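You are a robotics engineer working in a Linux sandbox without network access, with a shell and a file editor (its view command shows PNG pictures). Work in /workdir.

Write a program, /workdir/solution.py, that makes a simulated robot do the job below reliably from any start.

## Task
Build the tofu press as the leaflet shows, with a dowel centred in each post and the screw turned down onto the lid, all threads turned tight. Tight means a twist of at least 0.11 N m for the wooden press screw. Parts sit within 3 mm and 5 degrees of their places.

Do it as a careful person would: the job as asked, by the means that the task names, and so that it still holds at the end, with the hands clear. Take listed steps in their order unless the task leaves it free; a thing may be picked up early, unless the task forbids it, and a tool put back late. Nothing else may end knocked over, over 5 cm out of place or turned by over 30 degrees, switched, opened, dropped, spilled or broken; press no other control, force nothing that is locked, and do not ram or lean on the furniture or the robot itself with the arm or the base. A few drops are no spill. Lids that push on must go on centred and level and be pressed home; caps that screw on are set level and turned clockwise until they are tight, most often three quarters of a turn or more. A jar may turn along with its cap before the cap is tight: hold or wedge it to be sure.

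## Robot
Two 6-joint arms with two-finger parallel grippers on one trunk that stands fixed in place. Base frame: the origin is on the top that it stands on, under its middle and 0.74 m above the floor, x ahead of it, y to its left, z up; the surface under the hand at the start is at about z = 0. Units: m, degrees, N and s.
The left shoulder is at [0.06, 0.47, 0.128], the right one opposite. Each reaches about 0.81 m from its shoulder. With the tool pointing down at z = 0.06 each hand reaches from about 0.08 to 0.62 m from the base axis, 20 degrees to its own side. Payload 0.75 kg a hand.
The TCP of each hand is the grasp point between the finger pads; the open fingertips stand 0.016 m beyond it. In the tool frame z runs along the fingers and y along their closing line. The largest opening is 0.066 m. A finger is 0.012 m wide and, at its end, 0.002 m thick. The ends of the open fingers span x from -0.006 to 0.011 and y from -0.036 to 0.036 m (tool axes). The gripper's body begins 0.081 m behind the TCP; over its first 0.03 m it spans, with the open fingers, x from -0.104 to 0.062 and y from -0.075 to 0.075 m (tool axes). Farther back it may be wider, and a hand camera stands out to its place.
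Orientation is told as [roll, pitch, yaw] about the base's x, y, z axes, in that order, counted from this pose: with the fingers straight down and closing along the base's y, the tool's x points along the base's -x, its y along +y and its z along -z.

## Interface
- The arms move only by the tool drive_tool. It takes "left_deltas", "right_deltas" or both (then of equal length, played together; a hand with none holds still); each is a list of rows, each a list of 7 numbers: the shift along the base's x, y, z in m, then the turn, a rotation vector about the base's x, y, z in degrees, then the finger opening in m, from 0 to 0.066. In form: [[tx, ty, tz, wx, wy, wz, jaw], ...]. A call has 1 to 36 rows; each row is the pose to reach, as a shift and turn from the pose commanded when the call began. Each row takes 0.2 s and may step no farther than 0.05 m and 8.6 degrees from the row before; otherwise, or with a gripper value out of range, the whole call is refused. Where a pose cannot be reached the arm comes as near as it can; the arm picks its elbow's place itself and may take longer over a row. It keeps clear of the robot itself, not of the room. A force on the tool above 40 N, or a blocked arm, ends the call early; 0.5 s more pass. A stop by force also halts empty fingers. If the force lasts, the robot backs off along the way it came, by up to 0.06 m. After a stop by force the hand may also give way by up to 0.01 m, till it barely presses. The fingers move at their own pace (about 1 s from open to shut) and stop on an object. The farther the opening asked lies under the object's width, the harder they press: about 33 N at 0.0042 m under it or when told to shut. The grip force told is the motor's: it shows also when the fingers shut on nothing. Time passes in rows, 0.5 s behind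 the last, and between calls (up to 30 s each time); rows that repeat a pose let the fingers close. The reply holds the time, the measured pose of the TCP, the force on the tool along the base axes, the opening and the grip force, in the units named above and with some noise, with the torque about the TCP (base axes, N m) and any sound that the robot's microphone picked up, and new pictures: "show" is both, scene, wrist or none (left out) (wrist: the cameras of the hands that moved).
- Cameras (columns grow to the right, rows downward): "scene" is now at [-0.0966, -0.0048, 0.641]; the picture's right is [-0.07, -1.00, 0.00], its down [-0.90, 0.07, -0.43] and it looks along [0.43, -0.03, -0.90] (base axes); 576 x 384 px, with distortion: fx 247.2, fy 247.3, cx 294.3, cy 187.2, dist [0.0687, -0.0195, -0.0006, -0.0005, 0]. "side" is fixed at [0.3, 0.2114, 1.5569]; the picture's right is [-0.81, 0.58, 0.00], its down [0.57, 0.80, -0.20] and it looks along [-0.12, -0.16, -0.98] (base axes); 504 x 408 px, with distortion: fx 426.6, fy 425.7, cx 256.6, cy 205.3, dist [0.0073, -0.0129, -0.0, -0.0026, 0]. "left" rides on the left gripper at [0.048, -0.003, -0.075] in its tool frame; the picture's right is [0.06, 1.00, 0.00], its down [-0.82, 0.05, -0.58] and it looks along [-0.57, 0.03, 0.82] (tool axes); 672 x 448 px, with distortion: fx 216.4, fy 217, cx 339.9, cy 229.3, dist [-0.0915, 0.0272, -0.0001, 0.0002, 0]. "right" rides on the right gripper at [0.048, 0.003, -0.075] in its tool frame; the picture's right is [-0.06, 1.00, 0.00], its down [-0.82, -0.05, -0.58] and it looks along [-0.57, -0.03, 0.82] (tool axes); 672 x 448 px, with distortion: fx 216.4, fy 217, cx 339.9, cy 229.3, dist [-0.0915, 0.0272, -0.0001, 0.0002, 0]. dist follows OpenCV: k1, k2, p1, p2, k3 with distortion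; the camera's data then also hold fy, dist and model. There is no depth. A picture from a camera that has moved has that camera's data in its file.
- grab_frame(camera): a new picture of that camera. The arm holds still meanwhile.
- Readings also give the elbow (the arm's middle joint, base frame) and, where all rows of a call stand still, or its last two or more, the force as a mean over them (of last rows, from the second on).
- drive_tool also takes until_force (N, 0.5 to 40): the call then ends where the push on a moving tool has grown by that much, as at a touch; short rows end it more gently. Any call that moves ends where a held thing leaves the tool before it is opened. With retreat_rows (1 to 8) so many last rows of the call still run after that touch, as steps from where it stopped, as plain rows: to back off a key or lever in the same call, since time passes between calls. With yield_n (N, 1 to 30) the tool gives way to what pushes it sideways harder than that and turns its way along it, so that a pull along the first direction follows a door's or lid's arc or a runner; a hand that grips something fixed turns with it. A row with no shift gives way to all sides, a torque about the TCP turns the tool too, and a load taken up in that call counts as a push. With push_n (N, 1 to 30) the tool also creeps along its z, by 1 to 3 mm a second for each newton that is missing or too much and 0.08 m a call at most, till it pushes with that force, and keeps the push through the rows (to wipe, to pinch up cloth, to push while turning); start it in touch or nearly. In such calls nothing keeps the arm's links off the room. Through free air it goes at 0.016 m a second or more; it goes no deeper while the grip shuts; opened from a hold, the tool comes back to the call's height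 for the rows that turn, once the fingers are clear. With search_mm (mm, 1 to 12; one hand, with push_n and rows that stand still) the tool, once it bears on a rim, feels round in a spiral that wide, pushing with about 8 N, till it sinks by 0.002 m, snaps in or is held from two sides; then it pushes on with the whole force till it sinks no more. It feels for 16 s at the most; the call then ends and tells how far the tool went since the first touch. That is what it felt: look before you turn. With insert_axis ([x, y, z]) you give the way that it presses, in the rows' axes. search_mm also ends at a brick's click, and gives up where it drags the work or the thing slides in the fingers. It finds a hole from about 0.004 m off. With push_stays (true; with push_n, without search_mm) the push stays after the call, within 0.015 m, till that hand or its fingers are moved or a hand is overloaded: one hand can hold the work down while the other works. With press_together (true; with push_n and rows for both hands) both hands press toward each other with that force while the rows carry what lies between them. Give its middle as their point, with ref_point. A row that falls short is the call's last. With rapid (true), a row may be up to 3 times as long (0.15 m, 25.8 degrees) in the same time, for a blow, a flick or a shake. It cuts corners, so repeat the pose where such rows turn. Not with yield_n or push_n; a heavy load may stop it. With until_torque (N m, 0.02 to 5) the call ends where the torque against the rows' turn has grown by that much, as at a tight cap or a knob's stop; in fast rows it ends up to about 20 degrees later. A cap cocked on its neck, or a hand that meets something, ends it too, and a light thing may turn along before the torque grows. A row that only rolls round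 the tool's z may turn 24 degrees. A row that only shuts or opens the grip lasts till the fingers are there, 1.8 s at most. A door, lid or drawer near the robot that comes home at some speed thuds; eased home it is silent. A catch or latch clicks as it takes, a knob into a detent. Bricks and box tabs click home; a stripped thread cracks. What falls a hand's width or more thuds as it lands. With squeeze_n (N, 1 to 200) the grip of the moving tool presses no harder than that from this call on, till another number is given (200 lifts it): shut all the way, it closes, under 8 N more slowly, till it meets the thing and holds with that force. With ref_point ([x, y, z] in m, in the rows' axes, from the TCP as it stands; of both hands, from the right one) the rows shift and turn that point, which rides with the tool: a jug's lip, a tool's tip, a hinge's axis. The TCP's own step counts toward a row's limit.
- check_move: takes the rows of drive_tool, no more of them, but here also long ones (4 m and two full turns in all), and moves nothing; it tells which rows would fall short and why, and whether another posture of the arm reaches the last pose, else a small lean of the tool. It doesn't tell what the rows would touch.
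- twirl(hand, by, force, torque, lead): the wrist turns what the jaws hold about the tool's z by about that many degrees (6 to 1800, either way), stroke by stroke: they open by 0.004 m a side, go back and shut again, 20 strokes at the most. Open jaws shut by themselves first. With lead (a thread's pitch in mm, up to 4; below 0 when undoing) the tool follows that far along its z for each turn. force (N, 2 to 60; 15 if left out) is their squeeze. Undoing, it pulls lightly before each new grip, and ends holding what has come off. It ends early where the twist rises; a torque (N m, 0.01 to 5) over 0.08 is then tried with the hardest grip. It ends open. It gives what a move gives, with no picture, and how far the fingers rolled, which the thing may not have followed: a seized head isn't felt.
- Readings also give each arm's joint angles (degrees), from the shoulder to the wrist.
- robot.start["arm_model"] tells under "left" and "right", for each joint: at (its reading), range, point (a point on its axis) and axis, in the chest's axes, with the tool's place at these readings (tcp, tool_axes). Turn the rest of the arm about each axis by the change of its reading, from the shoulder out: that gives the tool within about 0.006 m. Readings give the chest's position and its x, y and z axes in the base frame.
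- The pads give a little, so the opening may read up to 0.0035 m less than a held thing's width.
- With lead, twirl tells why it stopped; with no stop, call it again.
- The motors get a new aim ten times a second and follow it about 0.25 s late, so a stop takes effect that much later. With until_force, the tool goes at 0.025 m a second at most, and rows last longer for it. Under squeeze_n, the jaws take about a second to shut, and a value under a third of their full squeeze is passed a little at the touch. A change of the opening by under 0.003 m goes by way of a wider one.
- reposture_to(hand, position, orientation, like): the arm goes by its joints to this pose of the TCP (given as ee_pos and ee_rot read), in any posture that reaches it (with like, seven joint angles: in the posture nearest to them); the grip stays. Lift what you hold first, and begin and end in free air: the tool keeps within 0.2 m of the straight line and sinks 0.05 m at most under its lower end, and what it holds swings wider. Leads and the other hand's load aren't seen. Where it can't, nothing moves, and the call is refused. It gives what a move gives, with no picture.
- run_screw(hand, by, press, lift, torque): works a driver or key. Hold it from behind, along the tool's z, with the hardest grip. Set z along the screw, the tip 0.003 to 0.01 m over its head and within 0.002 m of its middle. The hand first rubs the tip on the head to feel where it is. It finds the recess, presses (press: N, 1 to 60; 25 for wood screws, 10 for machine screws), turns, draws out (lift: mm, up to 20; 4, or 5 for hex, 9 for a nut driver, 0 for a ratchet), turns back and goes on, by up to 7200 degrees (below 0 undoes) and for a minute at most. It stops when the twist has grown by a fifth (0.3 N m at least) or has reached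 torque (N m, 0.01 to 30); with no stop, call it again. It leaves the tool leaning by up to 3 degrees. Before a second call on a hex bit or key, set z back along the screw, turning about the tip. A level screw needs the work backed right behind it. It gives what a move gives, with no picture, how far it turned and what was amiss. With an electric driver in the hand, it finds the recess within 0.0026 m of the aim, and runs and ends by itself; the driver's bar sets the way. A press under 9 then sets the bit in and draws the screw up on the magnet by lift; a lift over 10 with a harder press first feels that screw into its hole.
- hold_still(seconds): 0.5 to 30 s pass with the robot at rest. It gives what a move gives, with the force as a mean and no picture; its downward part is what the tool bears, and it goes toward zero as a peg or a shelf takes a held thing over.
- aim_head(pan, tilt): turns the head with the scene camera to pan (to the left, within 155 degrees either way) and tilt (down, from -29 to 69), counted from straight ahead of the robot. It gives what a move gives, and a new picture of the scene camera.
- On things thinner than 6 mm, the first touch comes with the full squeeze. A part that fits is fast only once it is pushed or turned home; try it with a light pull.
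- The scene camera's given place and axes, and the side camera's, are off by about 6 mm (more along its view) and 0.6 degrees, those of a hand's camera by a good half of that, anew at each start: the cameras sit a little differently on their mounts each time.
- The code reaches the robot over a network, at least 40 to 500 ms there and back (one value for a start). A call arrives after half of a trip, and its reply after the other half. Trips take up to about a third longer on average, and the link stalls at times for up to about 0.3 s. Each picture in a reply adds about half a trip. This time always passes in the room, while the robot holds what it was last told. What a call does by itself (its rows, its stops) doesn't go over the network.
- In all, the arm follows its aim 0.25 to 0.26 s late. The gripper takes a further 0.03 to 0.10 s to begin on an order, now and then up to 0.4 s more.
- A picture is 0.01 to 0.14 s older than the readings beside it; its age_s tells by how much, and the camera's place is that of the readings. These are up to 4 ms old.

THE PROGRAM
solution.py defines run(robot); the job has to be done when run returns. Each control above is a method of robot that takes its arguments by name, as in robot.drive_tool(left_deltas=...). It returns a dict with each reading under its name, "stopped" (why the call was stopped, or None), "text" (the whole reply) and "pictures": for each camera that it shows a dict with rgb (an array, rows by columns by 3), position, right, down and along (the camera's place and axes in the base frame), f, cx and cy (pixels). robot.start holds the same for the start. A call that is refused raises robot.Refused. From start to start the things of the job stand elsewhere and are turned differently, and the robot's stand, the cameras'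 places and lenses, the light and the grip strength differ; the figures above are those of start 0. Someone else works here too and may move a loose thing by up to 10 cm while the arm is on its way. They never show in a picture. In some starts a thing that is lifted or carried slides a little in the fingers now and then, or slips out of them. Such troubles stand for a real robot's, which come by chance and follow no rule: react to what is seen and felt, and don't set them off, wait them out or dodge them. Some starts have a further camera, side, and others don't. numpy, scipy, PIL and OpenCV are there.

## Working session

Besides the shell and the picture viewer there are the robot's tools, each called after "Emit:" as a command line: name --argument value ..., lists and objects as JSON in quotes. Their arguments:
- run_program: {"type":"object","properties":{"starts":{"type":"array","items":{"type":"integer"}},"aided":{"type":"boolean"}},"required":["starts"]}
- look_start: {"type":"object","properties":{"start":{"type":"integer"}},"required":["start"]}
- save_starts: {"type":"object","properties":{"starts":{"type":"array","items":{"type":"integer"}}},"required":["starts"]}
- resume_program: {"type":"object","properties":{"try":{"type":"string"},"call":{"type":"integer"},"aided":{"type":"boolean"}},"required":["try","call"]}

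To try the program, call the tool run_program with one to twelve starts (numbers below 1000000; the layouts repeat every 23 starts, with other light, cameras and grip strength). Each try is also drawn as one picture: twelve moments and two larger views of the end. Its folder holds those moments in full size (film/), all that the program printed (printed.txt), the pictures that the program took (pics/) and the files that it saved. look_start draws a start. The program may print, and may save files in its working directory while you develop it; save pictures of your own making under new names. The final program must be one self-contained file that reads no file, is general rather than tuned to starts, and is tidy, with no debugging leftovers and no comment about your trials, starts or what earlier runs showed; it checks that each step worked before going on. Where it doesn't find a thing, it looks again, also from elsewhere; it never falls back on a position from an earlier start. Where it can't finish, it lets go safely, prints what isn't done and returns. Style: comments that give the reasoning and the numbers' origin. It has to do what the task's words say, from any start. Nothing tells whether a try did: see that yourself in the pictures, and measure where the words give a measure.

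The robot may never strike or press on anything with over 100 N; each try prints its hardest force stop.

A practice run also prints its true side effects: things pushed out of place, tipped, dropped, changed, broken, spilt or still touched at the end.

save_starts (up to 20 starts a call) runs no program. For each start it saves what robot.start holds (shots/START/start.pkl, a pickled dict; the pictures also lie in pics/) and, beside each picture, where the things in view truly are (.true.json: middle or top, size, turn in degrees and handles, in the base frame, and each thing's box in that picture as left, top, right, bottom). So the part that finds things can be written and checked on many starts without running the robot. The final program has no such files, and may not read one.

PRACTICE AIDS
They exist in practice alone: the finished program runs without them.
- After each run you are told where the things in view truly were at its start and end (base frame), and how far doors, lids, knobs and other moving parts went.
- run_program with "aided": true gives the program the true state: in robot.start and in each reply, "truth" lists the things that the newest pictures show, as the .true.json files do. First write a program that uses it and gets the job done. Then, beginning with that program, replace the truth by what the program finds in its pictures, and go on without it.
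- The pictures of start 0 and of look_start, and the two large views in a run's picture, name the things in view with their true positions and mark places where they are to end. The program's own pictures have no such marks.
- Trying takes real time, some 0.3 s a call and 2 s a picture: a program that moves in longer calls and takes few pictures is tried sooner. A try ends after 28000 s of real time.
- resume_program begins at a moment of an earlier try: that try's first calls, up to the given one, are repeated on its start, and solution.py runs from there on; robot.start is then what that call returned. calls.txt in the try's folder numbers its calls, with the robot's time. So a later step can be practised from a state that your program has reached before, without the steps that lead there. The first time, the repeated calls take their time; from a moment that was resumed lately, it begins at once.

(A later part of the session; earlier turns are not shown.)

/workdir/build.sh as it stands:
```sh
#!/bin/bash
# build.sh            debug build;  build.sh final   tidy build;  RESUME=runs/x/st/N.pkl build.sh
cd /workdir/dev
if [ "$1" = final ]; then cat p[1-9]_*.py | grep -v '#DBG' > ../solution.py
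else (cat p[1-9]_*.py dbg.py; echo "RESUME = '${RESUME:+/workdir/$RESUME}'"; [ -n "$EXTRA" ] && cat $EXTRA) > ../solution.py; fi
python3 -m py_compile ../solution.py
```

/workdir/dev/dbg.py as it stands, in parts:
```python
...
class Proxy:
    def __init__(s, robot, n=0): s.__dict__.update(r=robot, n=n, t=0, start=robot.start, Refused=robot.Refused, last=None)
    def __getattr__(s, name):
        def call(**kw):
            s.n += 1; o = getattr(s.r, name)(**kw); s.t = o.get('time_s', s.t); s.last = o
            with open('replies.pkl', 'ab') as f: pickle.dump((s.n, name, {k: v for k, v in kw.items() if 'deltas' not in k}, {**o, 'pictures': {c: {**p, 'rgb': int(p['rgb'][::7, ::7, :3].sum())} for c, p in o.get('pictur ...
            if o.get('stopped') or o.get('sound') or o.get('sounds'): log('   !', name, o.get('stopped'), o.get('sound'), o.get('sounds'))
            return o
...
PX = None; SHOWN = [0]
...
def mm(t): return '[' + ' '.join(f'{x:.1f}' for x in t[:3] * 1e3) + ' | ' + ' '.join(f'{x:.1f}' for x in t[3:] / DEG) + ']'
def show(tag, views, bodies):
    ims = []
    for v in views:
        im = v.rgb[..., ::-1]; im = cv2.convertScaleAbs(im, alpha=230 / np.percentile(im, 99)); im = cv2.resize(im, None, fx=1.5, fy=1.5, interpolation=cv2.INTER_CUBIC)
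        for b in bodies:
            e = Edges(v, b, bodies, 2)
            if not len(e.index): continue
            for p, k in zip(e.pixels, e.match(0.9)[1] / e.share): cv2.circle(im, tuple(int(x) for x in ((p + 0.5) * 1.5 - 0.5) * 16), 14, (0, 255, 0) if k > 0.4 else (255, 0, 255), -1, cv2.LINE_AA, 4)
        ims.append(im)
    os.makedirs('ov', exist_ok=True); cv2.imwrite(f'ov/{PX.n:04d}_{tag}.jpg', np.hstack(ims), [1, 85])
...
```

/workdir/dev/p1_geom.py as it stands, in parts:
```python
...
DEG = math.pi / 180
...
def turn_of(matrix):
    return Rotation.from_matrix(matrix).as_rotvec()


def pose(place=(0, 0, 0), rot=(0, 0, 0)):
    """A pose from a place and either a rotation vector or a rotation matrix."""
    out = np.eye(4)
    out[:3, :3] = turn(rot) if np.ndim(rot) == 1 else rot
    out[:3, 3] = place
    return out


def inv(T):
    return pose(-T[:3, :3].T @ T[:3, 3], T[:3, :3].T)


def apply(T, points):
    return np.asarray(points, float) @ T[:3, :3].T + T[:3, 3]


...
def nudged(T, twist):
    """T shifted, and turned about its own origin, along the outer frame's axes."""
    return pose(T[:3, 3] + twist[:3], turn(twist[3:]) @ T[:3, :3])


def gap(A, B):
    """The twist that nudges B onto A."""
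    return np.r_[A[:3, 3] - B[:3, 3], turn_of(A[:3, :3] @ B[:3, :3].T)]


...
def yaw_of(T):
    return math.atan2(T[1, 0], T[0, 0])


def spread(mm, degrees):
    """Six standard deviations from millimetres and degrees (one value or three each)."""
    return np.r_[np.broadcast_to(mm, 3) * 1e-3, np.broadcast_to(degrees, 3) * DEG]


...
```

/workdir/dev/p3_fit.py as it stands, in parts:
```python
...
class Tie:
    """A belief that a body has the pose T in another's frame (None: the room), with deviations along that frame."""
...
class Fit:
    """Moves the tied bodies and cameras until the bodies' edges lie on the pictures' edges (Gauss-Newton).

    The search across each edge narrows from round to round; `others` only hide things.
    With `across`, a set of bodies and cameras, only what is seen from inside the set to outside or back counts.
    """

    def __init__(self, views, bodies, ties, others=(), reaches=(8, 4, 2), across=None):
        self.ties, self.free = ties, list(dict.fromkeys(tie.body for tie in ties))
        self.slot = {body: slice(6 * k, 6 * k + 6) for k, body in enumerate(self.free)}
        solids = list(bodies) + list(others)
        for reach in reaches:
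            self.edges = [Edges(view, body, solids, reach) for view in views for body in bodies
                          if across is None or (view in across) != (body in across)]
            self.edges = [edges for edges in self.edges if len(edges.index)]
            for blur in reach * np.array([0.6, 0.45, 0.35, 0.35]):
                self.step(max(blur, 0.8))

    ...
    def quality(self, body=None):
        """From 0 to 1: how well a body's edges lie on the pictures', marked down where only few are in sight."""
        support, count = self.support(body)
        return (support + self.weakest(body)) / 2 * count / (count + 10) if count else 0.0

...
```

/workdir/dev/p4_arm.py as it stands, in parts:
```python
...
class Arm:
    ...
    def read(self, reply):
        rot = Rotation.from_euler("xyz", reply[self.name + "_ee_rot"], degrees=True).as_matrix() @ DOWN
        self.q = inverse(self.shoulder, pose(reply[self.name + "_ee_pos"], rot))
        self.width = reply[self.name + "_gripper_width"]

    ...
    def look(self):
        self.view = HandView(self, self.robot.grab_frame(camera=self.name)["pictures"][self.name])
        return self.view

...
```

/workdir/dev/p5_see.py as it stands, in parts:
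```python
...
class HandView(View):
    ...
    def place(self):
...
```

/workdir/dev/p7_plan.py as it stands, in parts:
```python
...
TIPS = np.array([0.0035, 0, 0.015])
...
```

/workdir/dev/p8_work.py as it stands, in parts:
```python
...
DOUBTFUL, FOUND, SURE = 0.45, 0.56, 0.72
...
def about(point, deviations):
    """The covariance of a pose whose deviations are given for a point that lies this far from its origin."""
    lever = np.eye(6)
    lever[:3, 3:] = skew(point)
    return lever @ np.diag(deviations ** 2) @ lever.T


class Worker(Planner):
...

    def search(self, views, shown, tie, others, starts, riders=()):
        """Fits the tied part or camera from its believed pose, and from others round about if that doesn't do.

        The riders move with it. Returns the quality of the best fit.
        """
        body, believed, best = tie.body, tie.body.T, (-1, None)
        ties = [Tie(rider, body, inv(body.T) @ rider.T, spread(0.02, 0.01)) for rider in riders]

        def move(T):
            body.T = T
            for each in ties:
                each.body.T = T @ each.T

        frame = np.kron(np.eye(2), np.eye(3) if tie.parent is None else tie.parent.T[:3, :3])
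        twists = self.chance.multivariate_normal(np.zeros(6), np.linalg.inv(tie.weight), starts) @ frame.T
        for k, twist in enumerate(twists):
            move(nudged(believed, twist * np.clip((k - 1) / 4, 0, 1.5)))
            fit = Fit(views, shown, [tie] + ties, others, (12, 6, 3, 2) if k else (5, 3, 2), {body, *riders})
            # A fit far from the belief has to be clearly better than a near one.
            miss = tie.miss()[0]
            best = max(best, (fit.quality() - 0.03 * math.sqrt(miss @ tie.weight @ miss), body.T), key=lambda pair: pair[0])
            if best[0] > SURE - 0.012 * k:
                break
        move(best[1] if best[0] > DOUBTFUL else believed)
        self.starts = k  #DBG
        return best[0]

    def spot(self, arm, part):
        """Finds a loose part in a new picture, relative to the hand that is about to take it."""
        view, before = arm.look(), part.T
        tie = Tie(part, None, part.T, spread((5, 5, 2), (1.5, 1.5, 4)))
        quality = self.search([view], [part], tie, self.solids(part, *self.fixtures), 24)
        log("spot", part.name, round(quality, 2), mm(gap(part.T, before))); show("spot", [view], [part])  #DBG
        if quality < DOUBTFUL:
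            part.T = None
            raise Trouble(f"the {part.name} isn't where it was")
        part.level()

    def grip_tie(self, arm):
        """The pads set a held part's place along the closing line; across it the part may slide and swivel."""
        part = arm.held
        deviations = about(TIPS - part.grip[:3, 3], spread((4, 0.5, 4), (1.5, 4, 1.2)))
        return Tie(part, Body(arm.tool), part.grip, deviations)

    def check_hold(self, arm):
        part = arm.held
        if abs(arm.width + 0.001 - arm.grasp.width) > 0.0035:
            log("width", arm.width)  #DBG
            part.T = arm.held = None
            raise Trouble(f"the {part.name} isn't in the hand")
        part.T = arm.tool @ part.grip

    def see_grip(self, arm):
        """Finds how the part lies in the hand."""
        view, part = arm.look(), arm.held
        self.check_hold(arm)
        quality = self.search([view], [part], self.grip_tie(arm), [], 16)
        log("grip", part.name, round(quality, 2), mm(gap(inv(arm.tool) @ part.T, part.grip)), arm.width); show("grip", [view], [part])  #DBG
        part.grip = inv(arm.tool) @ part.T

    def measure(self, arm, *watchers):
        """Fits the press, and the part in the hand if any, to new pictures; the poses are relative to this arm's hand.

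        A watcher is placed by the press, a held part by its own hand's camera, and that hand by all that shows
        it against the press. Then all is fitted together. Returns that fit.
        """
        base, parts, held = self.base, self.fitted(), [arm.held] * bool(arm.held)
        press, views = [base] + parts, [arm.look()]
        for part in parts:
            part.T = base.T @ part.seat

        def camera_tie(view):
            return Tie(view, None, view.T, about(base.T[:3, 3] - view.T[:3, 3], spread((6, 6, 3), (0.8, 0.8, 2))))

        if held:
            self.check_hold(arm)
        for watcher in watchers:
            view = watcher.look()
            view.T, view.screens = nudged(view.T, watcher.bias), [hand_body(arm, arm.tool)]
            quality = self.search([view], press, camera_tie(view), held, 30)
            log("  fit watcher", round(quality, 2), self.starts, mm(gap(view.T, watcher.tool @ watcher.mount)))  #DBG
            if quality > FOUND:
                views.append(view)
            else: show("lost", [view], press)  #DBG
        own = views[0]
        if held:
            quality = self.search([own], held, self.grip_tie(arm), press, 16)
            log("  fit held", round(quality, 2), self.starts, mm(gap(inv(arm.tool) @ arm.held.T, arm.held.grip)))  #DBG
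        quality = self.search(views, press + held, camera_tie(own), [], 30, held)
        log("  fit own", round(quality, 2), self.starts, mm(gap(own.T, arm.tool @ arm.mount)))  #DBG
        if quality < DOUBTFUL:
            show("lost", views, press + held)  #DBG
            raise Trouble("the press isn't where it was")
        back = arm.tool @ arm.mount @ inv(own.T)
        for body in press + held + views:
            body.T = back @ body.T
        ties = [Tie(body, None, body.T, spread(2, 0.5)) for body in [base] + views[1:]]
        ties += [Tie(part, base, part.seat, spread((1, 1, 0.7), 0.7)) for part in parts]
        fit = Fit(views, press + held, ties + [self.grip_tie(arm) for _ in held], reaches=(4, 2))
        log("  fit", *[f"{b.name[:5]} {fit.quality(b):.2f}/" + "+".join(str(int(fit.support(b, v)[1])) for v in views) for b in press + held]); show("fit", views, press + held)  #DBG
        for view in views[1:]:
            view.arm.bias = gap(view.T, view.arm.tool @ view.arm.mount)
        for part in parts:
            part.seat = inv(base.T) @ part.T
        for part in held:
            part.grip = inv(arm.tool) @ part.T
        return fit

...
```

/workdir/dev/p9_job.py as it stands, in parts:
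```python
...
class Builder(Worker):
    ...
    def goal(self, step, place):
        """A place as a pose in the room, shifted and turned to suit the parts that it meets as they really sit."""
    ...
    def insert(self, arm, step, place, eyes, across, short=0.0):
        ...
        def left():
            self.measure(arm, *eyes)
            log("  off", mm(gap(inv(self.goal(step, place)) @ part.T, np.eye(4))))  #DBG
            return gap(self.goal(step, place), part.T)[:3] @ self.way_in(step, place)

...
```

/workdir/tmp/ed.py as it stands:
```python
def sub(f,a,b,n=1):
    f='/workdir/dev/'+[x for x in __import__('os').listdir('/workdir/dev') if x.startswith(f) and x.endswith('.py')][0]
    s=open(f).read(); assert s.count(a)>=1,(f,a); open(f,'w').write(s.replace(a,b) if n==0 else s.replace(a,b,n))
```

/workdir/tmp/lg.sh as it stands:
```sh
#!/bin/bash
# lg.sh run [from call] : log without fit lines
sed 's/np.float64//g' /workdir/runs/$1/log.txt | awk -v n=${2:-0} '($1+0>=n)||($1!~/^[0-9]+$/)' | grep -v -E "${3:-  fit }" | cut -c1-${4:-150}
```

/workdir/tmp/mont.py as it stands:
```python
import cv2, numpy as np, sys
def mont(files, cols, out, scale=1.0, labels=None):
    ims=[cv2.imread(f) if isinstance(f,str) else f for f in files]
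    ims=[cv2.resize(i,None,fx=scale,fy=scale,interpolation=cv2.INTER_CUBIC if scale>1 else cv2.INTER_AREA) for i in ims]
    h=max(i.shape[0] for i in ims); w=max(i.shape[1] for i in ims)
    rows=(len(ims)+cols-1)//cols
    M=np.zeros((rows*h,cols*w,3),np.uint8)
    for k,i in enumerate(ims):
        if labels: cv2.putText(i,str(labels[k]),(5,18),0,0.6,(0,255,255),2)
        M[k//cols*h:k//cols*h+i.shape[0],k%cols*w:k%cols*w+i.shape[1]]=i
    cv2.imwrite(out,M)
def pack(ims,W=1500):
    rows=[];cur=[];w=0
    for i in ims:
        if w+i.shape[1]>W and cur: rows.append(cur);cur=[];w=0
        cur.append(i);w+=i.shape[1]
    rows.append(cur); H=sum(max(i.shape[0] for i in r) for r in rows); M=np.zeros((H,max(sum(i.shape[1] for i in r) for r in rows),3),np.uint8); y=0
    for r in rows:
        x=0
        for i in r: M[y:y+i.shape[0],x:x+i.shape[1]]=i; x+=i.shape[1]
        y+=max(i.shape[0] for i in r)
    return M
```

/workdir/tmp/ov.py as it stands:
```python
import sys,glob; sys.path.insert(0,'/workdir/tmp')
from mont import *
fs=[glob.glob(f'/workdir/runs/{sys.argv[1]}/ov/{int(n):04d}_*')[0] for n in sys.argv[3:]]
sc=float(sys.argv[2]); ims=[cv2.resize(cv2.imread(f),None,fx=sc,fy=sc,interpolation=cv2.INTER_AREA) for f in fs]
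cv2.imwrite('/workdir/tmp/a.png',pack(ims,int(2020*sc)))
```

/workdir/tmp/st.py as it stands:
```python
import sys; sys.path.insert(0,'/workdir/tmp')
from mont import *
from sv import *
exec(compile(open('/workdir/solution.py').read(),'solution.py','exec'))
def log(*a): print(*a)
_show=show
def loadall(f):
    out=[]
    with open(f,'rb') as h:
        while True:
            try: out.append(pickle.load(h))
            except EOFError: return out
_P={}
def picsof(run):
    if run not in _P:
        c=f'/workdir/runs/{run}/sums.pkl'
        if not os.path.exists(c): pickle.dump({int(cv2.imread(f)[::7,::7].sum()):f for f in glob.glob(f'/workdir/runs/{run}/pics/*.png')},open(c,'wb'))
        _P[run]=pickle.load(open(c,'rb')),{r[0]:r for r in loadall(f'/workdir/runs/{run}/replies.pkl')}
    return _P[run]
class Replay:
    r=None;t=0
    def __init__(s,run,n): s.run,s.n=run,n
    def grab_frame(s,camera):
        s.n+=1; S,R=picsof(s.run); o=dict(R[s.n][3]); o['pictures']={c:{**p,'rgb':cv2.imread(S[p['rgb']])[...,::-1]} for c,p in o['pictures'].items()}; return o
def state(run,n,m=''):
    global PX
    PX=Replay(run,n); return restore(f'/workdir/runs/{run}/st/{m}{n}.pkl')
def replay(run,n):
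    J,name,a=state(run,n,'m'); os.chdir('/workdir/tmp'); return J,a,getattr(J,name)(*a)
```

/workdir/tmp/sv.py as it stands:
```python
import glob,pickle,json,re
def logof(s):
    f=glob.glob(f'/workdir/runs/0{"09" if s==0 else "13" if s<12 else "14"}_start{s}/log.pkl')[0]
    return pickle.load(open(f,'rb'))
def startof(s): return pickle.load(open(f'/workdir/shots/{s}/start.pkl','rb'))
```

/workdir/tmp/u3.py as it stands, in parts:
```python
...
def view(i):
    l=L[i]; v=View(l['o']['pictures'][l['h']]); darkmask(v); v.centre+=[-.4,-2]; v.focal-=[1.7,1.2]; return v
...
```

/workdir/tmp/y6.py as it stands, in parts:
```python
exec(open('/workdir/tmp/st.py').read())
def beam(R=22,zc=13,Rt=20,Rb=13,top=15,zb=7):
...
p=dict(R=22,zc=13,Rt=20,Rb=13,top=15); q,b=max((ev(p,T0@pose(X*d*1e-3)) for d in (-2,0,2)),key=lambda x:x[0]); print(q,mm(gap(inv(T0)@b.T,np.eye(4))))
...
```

Emit:
resume_program --try "017_start1" --call 308

```text
start 1: the program ran to its end; ended at 660 s after 21 calls; force stops 0; side effects: tofu beam is still touched; picture: runs/019_start1/film.png
truly, at the start (base frame, m): tofu press base middle [0.359, 0.014, 0.02], turned 119.0 degrees; long mould side middle [0.475, 0.433, 0.04], turned -89.0 degrees; short mould side middle [0.35, 0.442, 0.038], turned -89.0 degrees; press post middle [0.293, -0.412, 0.092], turned -38.0 degrees; beam dowel middle [0.338, -0.24, 0.024], turned -97.0 degrees; long mould side middle [0.415, 0.432, 0.04], turned -89.0 degrees; short mould side middle [0.29, 0.441, 0.038], turned -89.0 degrees; press post middle [0.552, -0.248, 0.082], turned -127.0 degrees; beam dowel middle [0.329, -0.309, 0.024], turned -97.0 degrees; mould lid middle [0.166, 0.327, 0.038], turned 50.0 degrees; press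 beam middle [0.218, -0.379, 0.033], turned -92.0 degrees; wooden press screw middle [0.54, -0.411, 0.039], turned 32.0 degrees; blue draining board middle [0.381, 0.377, 0.011], turned -89.0 degrees; tofu press leaflet middle [0.625, 0.015, 0.133], turned -90.0 degrees; blue draining board middle [0.34, -0.342, 0.018], turned -97.0 degrees
truly, at the end (base frame, m): tofu press base middle [0.26, 0.0, 0.02], turned -180.0 degrees; long mould side middle [0.26, 0.044, 0.065], turned 0.0 degrees; short mould side middle [0.2, -0.002, 0.068], turned -90.0 degrees; press post middle [0.374, 0.001, 0.088], turned 0.0 degrees; beam dowel middle [0.338, -0.24, 0.024], turned -97.0 degrees; long mould side middle [0.26, -0.046, 0.065], turned 0.0 degrees; short mould side middle [0.321, -0.001, 0.068], turned 90.0 degrees; press post middle [0.145, -0.001, 0.088], turned 1.0 degrees; beam dowel middle [0.329, -0.309, 0.024], turned -97.0 degrees; mould lid middle [0.261, -0.002, 0.078], turned -180.0 degrees; press beam middle [0.267, 0.004, 0.185], turned 0.0 degrees; wooden press screw middle [0.54, -0.411, 0.039], turned 32.0 degrees; tofu press leaflet middle [0.625, 0.015, 0.133], turned -90.0 degrees; blue draining board middle [0.384, 0.378, 0.011], turned -90.0 degrees; blue draining board middle [0.34, -0.342, 0.018], turned -97.0 degrees

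329 659s END cpu 7
```

```bash
cd /workdir; tmp/lg.sh 019_start1 0 'MARK|spot|at grasp|^ ' 190| head -70; python3 tmp/ov.py 019_start1 0.6 $(ls runs/019_start1/ov | grep -E 'fit|lost' | cut -c1-4 | sed -n '1p;2p')
```

```text
308 0s PLAN beam right 4.67 cost 0.15 [  0.    0.  115.2]
316 632s grip beam 0.86 [0.8 -0.1 -1.7 | -0.2 0.2 -0.2] 0.0433
319 646s watch 64 0.56 [ -31.93   49.54   37.2   -55.45  116.04 -142.89]
321 646s   fit watcher 0.82 0 [-1.1 3.0 -1.0 | -0.6 -0.0 0.5]
321 646s   fit held 0.88 0 [0.1 -0.0 -0.1 | -0.0 0.0 0.0]
321 646s   fit own 0.51 18 [-5.1 -4.0 -0.6 | 1.0 1.4 0.1]
321 646s   fit base 0.88/41+145 long  0.73/0+46 long  0.73/0+103 short 0.80/3+70 short 0.84/0+77 lid 0.85/0+89 post 0.84/0+185 post 0.74/0+95 beam 0.80/162+180
321 646s   off [-9.4 -3.9 73.7 | -0.8 1.0 -0.1]
324 650s   fit watcher 0.88 0 [6.2 9.3 5.2 | -2.0 -1.4 0.8]
324 650s   fit held 0.85 0 [0.1 0.0 -0.1 | -1.5 -0.0 0.3]
324 650s   fit own 0.67 5 [3.8 1.3 0.2 | -0.7 0.1 0.1]
324 650s   fit base 0.88/39+144 long  0.41/0+12 long  0.74/0+103 short 0.77/6+71 short 0.61/4+64 lid 0.85/0+77 post 0.86/0+139 post 0.66/0+58 beam 0.81/162+194
324 650s   off [1.4 1.6 53.8 | -0.5 0.2 0.3]
327 654s   fit watcher 0.85 0 [3.2 10.5 5.8 | -1.8 -1.5 0.9]
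327 654s   fit held 0.85 0 [-0.0 0.1 -0.1 | -1.4 0.8 0.4]
327 654s   fit own 0.69 3 [1.1 2.1 0.9 | -0.4 0.4 -0.1]
327 654s   fit base 0.87/40+146 long  0.27/0+4 long  0.75/0+105 short 0.80/8+71 short 0.53/7+60 lid 0.74/0+69 post 0.87/0+125 post 0.63/0+48 beam 0.82/160+200
327 654s   off [1.8 1.1 47.3 | 0.0 0.9 -0.1]
329 659s width 0.0381
329 659s ile "solution.py", line 1988, in build
<run_path>.Trouble: the beam isn't in the hand

329 659s END cpu 7
```

View /workdir/tmp/a.png

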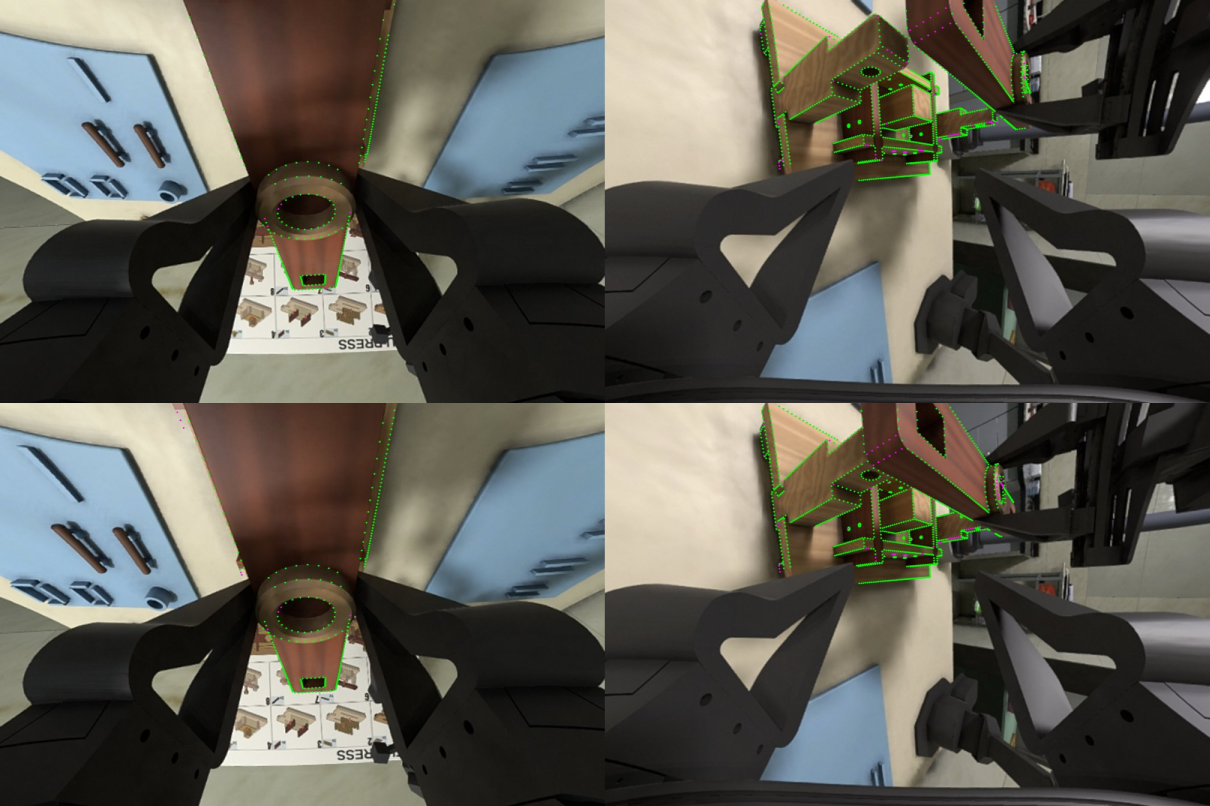

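```bash
cd /workdir; python3 - <<'EOF'
exec(open('tmp/ed.py').read())
sub('p3_','''    With `across`, a set of bodies and cameras, only what is seen from inside the set to outside or back counts.
''','')
sub('p3_',", across=None):","):")
sub('p3_',"""for view in views for body in bodies
                          if across is None or (view in across) != (body in across)]
""","""for view in views for body in bodies
                          if view in self.slot or body in self.slot]
""")
s=open('dev/p8_work.py').read()
a=s.index("    def search(self"); b=s.index("    def spot(self")
s=s[:a]+'''    def search(self, views, shown, ties, others, starts):
        """Fits the first tie's part or camera from its believed pose, and from others round about if that doesn't do.

        What else is tied starts out moved along with it. Returns the quality of the best fit.
        """
        tie, bodies = ties[0], [tie.body for tie in ties]
        believed, best = np.array([body.T for body in bodies]), (-1, None)
        frame = np.kron(np.eye(2), np.eye(3) if tie.parent is None else tie.parent.T[:3, :3])
        twists = self.chance.multivariate_normal(np.zeros(6), np.linalg.inv(tie.weight), starts) @ frame.T
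        for k, twist in enumerate(twists):
            for body, T in zip(bodies, nudged(believed[0], twist * np.clip((k - 1) / 4, 0, 1.5)) @ inv(believed[0]) @ believed):
                body.T = T
            fit = Fit(views, shown, ties, others, (12, 6, 3, 2) if k else (5, 3, 2))
            # What moves together agrees in any place, and so says nothing about the place.
            fit.edges = [edges for edges in fit.edges if edges.view not in bodies or edges.body not in bodies]
            # A fit far from the belief has to be clearly better than a near one.
            miss = tie.miss()[0]
            merit = fit.quality() - 0.03 * math.sqrt(miss @ tie.weight @ miss)
            best = max(best, (merit, [body.T for body in bodies]), key=lambda pair: pair[0])
            if best[0] > SURE - 0.012 * k:
                break
        for body, T in zip(bodies, best[1] if best[0] > DOUBTFUL else believed):
            body.T = T
        self.starts = k  #DBG
        return best[0]

'''+s[b:]
s=s.replace("self.search([view], [part], tie,","self.search([view], [part], [tie],").replace("self.search([view], [part], self.grip_tie(arm),","self.search([view], [part], [self.grip_tie(arm, view)],")
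a=s.index("    def grip_tie(self"); b=s.index("    def check_hold(self")
s=s[:a]+'''    def grip_tie(self, arm, view):
        """The pads set a held part's place along the closing line; across it the part may slide and swivel."""
        part, nominal, to_camera = arm.held, inv(arm.grasp.T), inv(arm.mount)
        slide = gap(part.grip @ pose(apply(arm.grasp.T, TIPS)), nominal @ pose(apply(arm.grasp.T, TIPS)))
        believed = pose(TIPS + slide[:3] * (1, 0, 1), slide[4] * Y) @ pose(-TIPS) @ nominal
        axes = np.kron(np.eye(2), to_camera[:3, :3])
        doubt = about(TIPS - believed[:3, 3], spread((3, 0.5, 3), (1, 3, 0.8)))
        return Tie(part, view, to_camera @ believed, axes @ doubt @ axes.T)

'''+s[b:]
s=s.replace("if abs(arm.width + 0.001 - arm.grasp.width) > 0.0035:","# The pads give, and splay towards the hand, so that the opening may read well under the part's width.\n        if not max(arm.grasp.width - 0.009, 0.004) < arm.width < arm.grasp.width + 0.003:")
s=s.replace("""        press, views = [base] + parts, [arm.look()]
""","""        press, views = [base] + parts, [arm.look()]
        base.T = pose([*base.T[:2, 3], 0.02], yaw_of(base.T) * Z)
""")
s=s.replace("spread((6, 6, 3), (0.8, 0.8, 2))))","spread((5, 5, 2.5), (0.5, 0.5, 1.5))))")
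s=s.replace("self.search([view], press, camera_tie(view), held, 30)","self.search([view], press, [camera_tie(view)], held, 30)")
s=s.replace("self.search([own], held, self.grip_tie(arm), press, 16)","self.search([own], held, grips, press, 16)")
s=s.replace("""        own = views[0]
""","""        own = views[0]
        grips = [self.grip_tie(arm, own) for _ in held]
""")
s=s.replace("self.search(views, press + held, camera_tie(own), [], 30, held)","self.search(views, press + held, [camera_tie(own)] + grips, [], 30)")
s=s.replace("""        ties = [Tie(body, None, body.T, spread(2, 0.5)) for body in [base] + views[1:]]
""","""        level = pose([*base.T[:2, 3], 0.02], yaw_of(base.T) * Z)
        ties = [Tie(base, None, level, spread((3, 3, 2), (0.4, 0.4, 1)))] + [Tie(view, None, view.T, spread(4, 1)) for view in views[1:]]
""")
s=s.replace("ties + [self.grip_tie(arm) for _ in held], reaches","ties + grips, reaches")
s=s.replace("view.arm.bias = gap(view.T, view.arm.tool @ view.arm.mount)","view.arm.bias = gap(level @ inv(base.T) @ view.T, view.arm.tool @ view.arm.mount)")
open('dev/p8_work.py','w').write(s)
sub('p9_',"""log("  off", mm(gap(inv(self.goal(step, place)) @ part.T, np.eye(4))))""","""log("  off", mm(gap(inv(self.goal(step, place)) @ part.T, np.eye(4))), truth(self, part), arm.width)""")
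sub('dbg',"def show(","""def truth(job, part):
    things = PX.seen.values() if hasattr(PX, 'seen') else []
    b = [t for t in things if 'base' in t['name']]; own = [t for t in things if part.name.split()[-1] == t['name'].split()[-1] and part.name.split()[0] in t['name']]
    if not b or not own: return ''
    B = pose(b[0]['centre'], b[0]['yaw'] * DEG * Z); B = B @ pose(rot=Z * math.pi * (B[:3, 0] @ job.base.T[:3, 0] < 0)); rel = (inv(job.base.T) @ part.T)[:3, 3]
    return 'err ' + str(np.round(min((rel - apply(inv(B), t['centre']) for t in own), key=norm) * 1e3, 1))
def show(""")
sub('dbg',"            with open('replies.pkl'","            if o.get('truth'): s.seen = {**{k: t for k, t in s.seen.items() if k[0] not in [x['name'] for x in o['truth']]}, **{(t['name'], i): t for i, t in enumerate(o['truth'])}}\n            with open('replies.pkl'")
sub('dbg',"last=None)","last=None, seen={})")
EOF
RESUME=runs/019_start1/st/318.pkl ./build.sh; grep MARK runs/019_start1/log.txt; cat > tmp/y7.py <<'EOF'
exec(open('/workdir/tmp/st.py').read())
for n in sys.argv[2:]:
    J,a,f=replay(sys.argv[1],int(n)); p=a[0].held
    if p: print(n,'rel',(inv(J.base.T)@p.T)[:3,3]*1e3, turn_of((inv(J.base.T)@p.T)[:3,:3])/DEG,'tilt',J.base.T[2,:2]/DEG,'sd',np.sqrt(np.diag(f.doubt(p,J.base)))/spread(1,1))
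EOF
python3 tmp/y7.py 019_start1 319 322 325
```

```text
308 0s MARK surveyed
308 0s MARK beam
318 638s MARK carried
  fit watcher 0.8 0 [1.1 3.2 -1.5 | -0.7 0.5 0.5]
  fit held 0.87 0 [0.1 -0.0 -0.1 | -0.0 0.0 0.0]
  fit own 0.47 21 [-4.6 -5.1 0.5 | 1.4 1.6 -0.2]
  fit base 0.87/40+145 long  0.75/0+46 long  0.73/0+103 short 0.82/3+70 short 0.85/0+77 lid 0.85/0+89 post 0.84/0+186 post 0.74/0+95 beam 0.80/162+177
319 rel [ 10.21   2.37 188.16] [ -1.27  -1.55 179.49] tilt [-1.11  0.94] sd [0.63 0.61 0.33 0.27 0.16 0.14]
  fit watcher 0.78 0 [11.7 5.0 0.9 | -0.9 -0.0 0.8]
  fit held 0.88 0 [0.1 0.0 -0.1 | -1.7 -0.0 0.3]
  fit own 0.62 12 [8.3 -4.0 0.2 | 0.7 1.4 -0.0]
  fit base 0.87/39+144 long  0.42/0+12 long  0.74/0+103 short 0.77/6+71 short 0.63/4+65 lid 0.85/0+78 post 0.86/0+139 post 0.66/0+57 beam 0.81/162+194
322 rel [ -0.48  -2.82 168.31] [  0.19  -0.63 179.86] tilt [-1.08  0.56] sd [0.53 0.57 0.35 0.27 0.17 0.14]
  fit watcher 0.78 0 [8.7 8.1 0.7 | -1.2 -0.1 0.9]
  fit held 0.87 0 [-0.0 0.1 -0.1 | -1.5 0.8 0.4]
  fit own 0.59 11 [6.0 -1.0 0.6 | 0.4 1.4 -0.0]
  fit base 0.86/38+146 long  0.27/0+4 long  0.76/0+113 short 0.81/9+71 short 0.53/7+63 lid 0.74/0+68 post 0.87/0+125 post 0.62/0+46 beam 0.82/160+199
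325 rel [ -0.82  -1.72 161.88] [ -0.88   0.28 179.32] tilt [-1.22  0.42] sd [0.44 0.55 0.33 0.27 0.17 0.13]
```

```bash
cd /workdir; wc -l dev/*.py; cat build.sh; ls runs | tail -5
```

```text
    81 dev/dbg.py
     1 dev/flag.py
    53 dev/k0.py
    29 dev/k1.py
   149 dev/p1_geom.py
   172 dev/p2_parts.py
   227 dev/p3_fit.py
   219 dev/p4_arm.py
   134 dev/p5_see.py
   259 dev/p6_find.py
   311 dev/p7_plan.py
   340 dev/p8_work.py
   186 dev/p9_job.py
    89 dev/shapes_par.py
    29 dev/x0.py
    53 dev/x1.py
    14 dev/x2.py
    16 dev/x3.py
    36 dev/x4.py
    36 dev/x5.py
    27 dev/x6.py
    14 dev/x7.py
  2475 total
#!/bin/bash
# build.sh            debug build;  build.sh final   tidy build;  RESUME=runs/x/st/N.pkl build.sh
cd /workdir/dev
if [ "$1" = final ]; then cat p[1-9]_*.py | grep -v '#DBG' > ../solution.py
else (cat p[1-9]_*.py dbg.py; echo "RESUME = '${RESUME:+/workdir/$RESUME}'"; [ -n "$EXTRA" ] && cat $EXTRA) > ../solution.py; fi
python3 -m py_compile ../solution.py
016_start1
016_start3
017_start1
018_start1
019_start1
```

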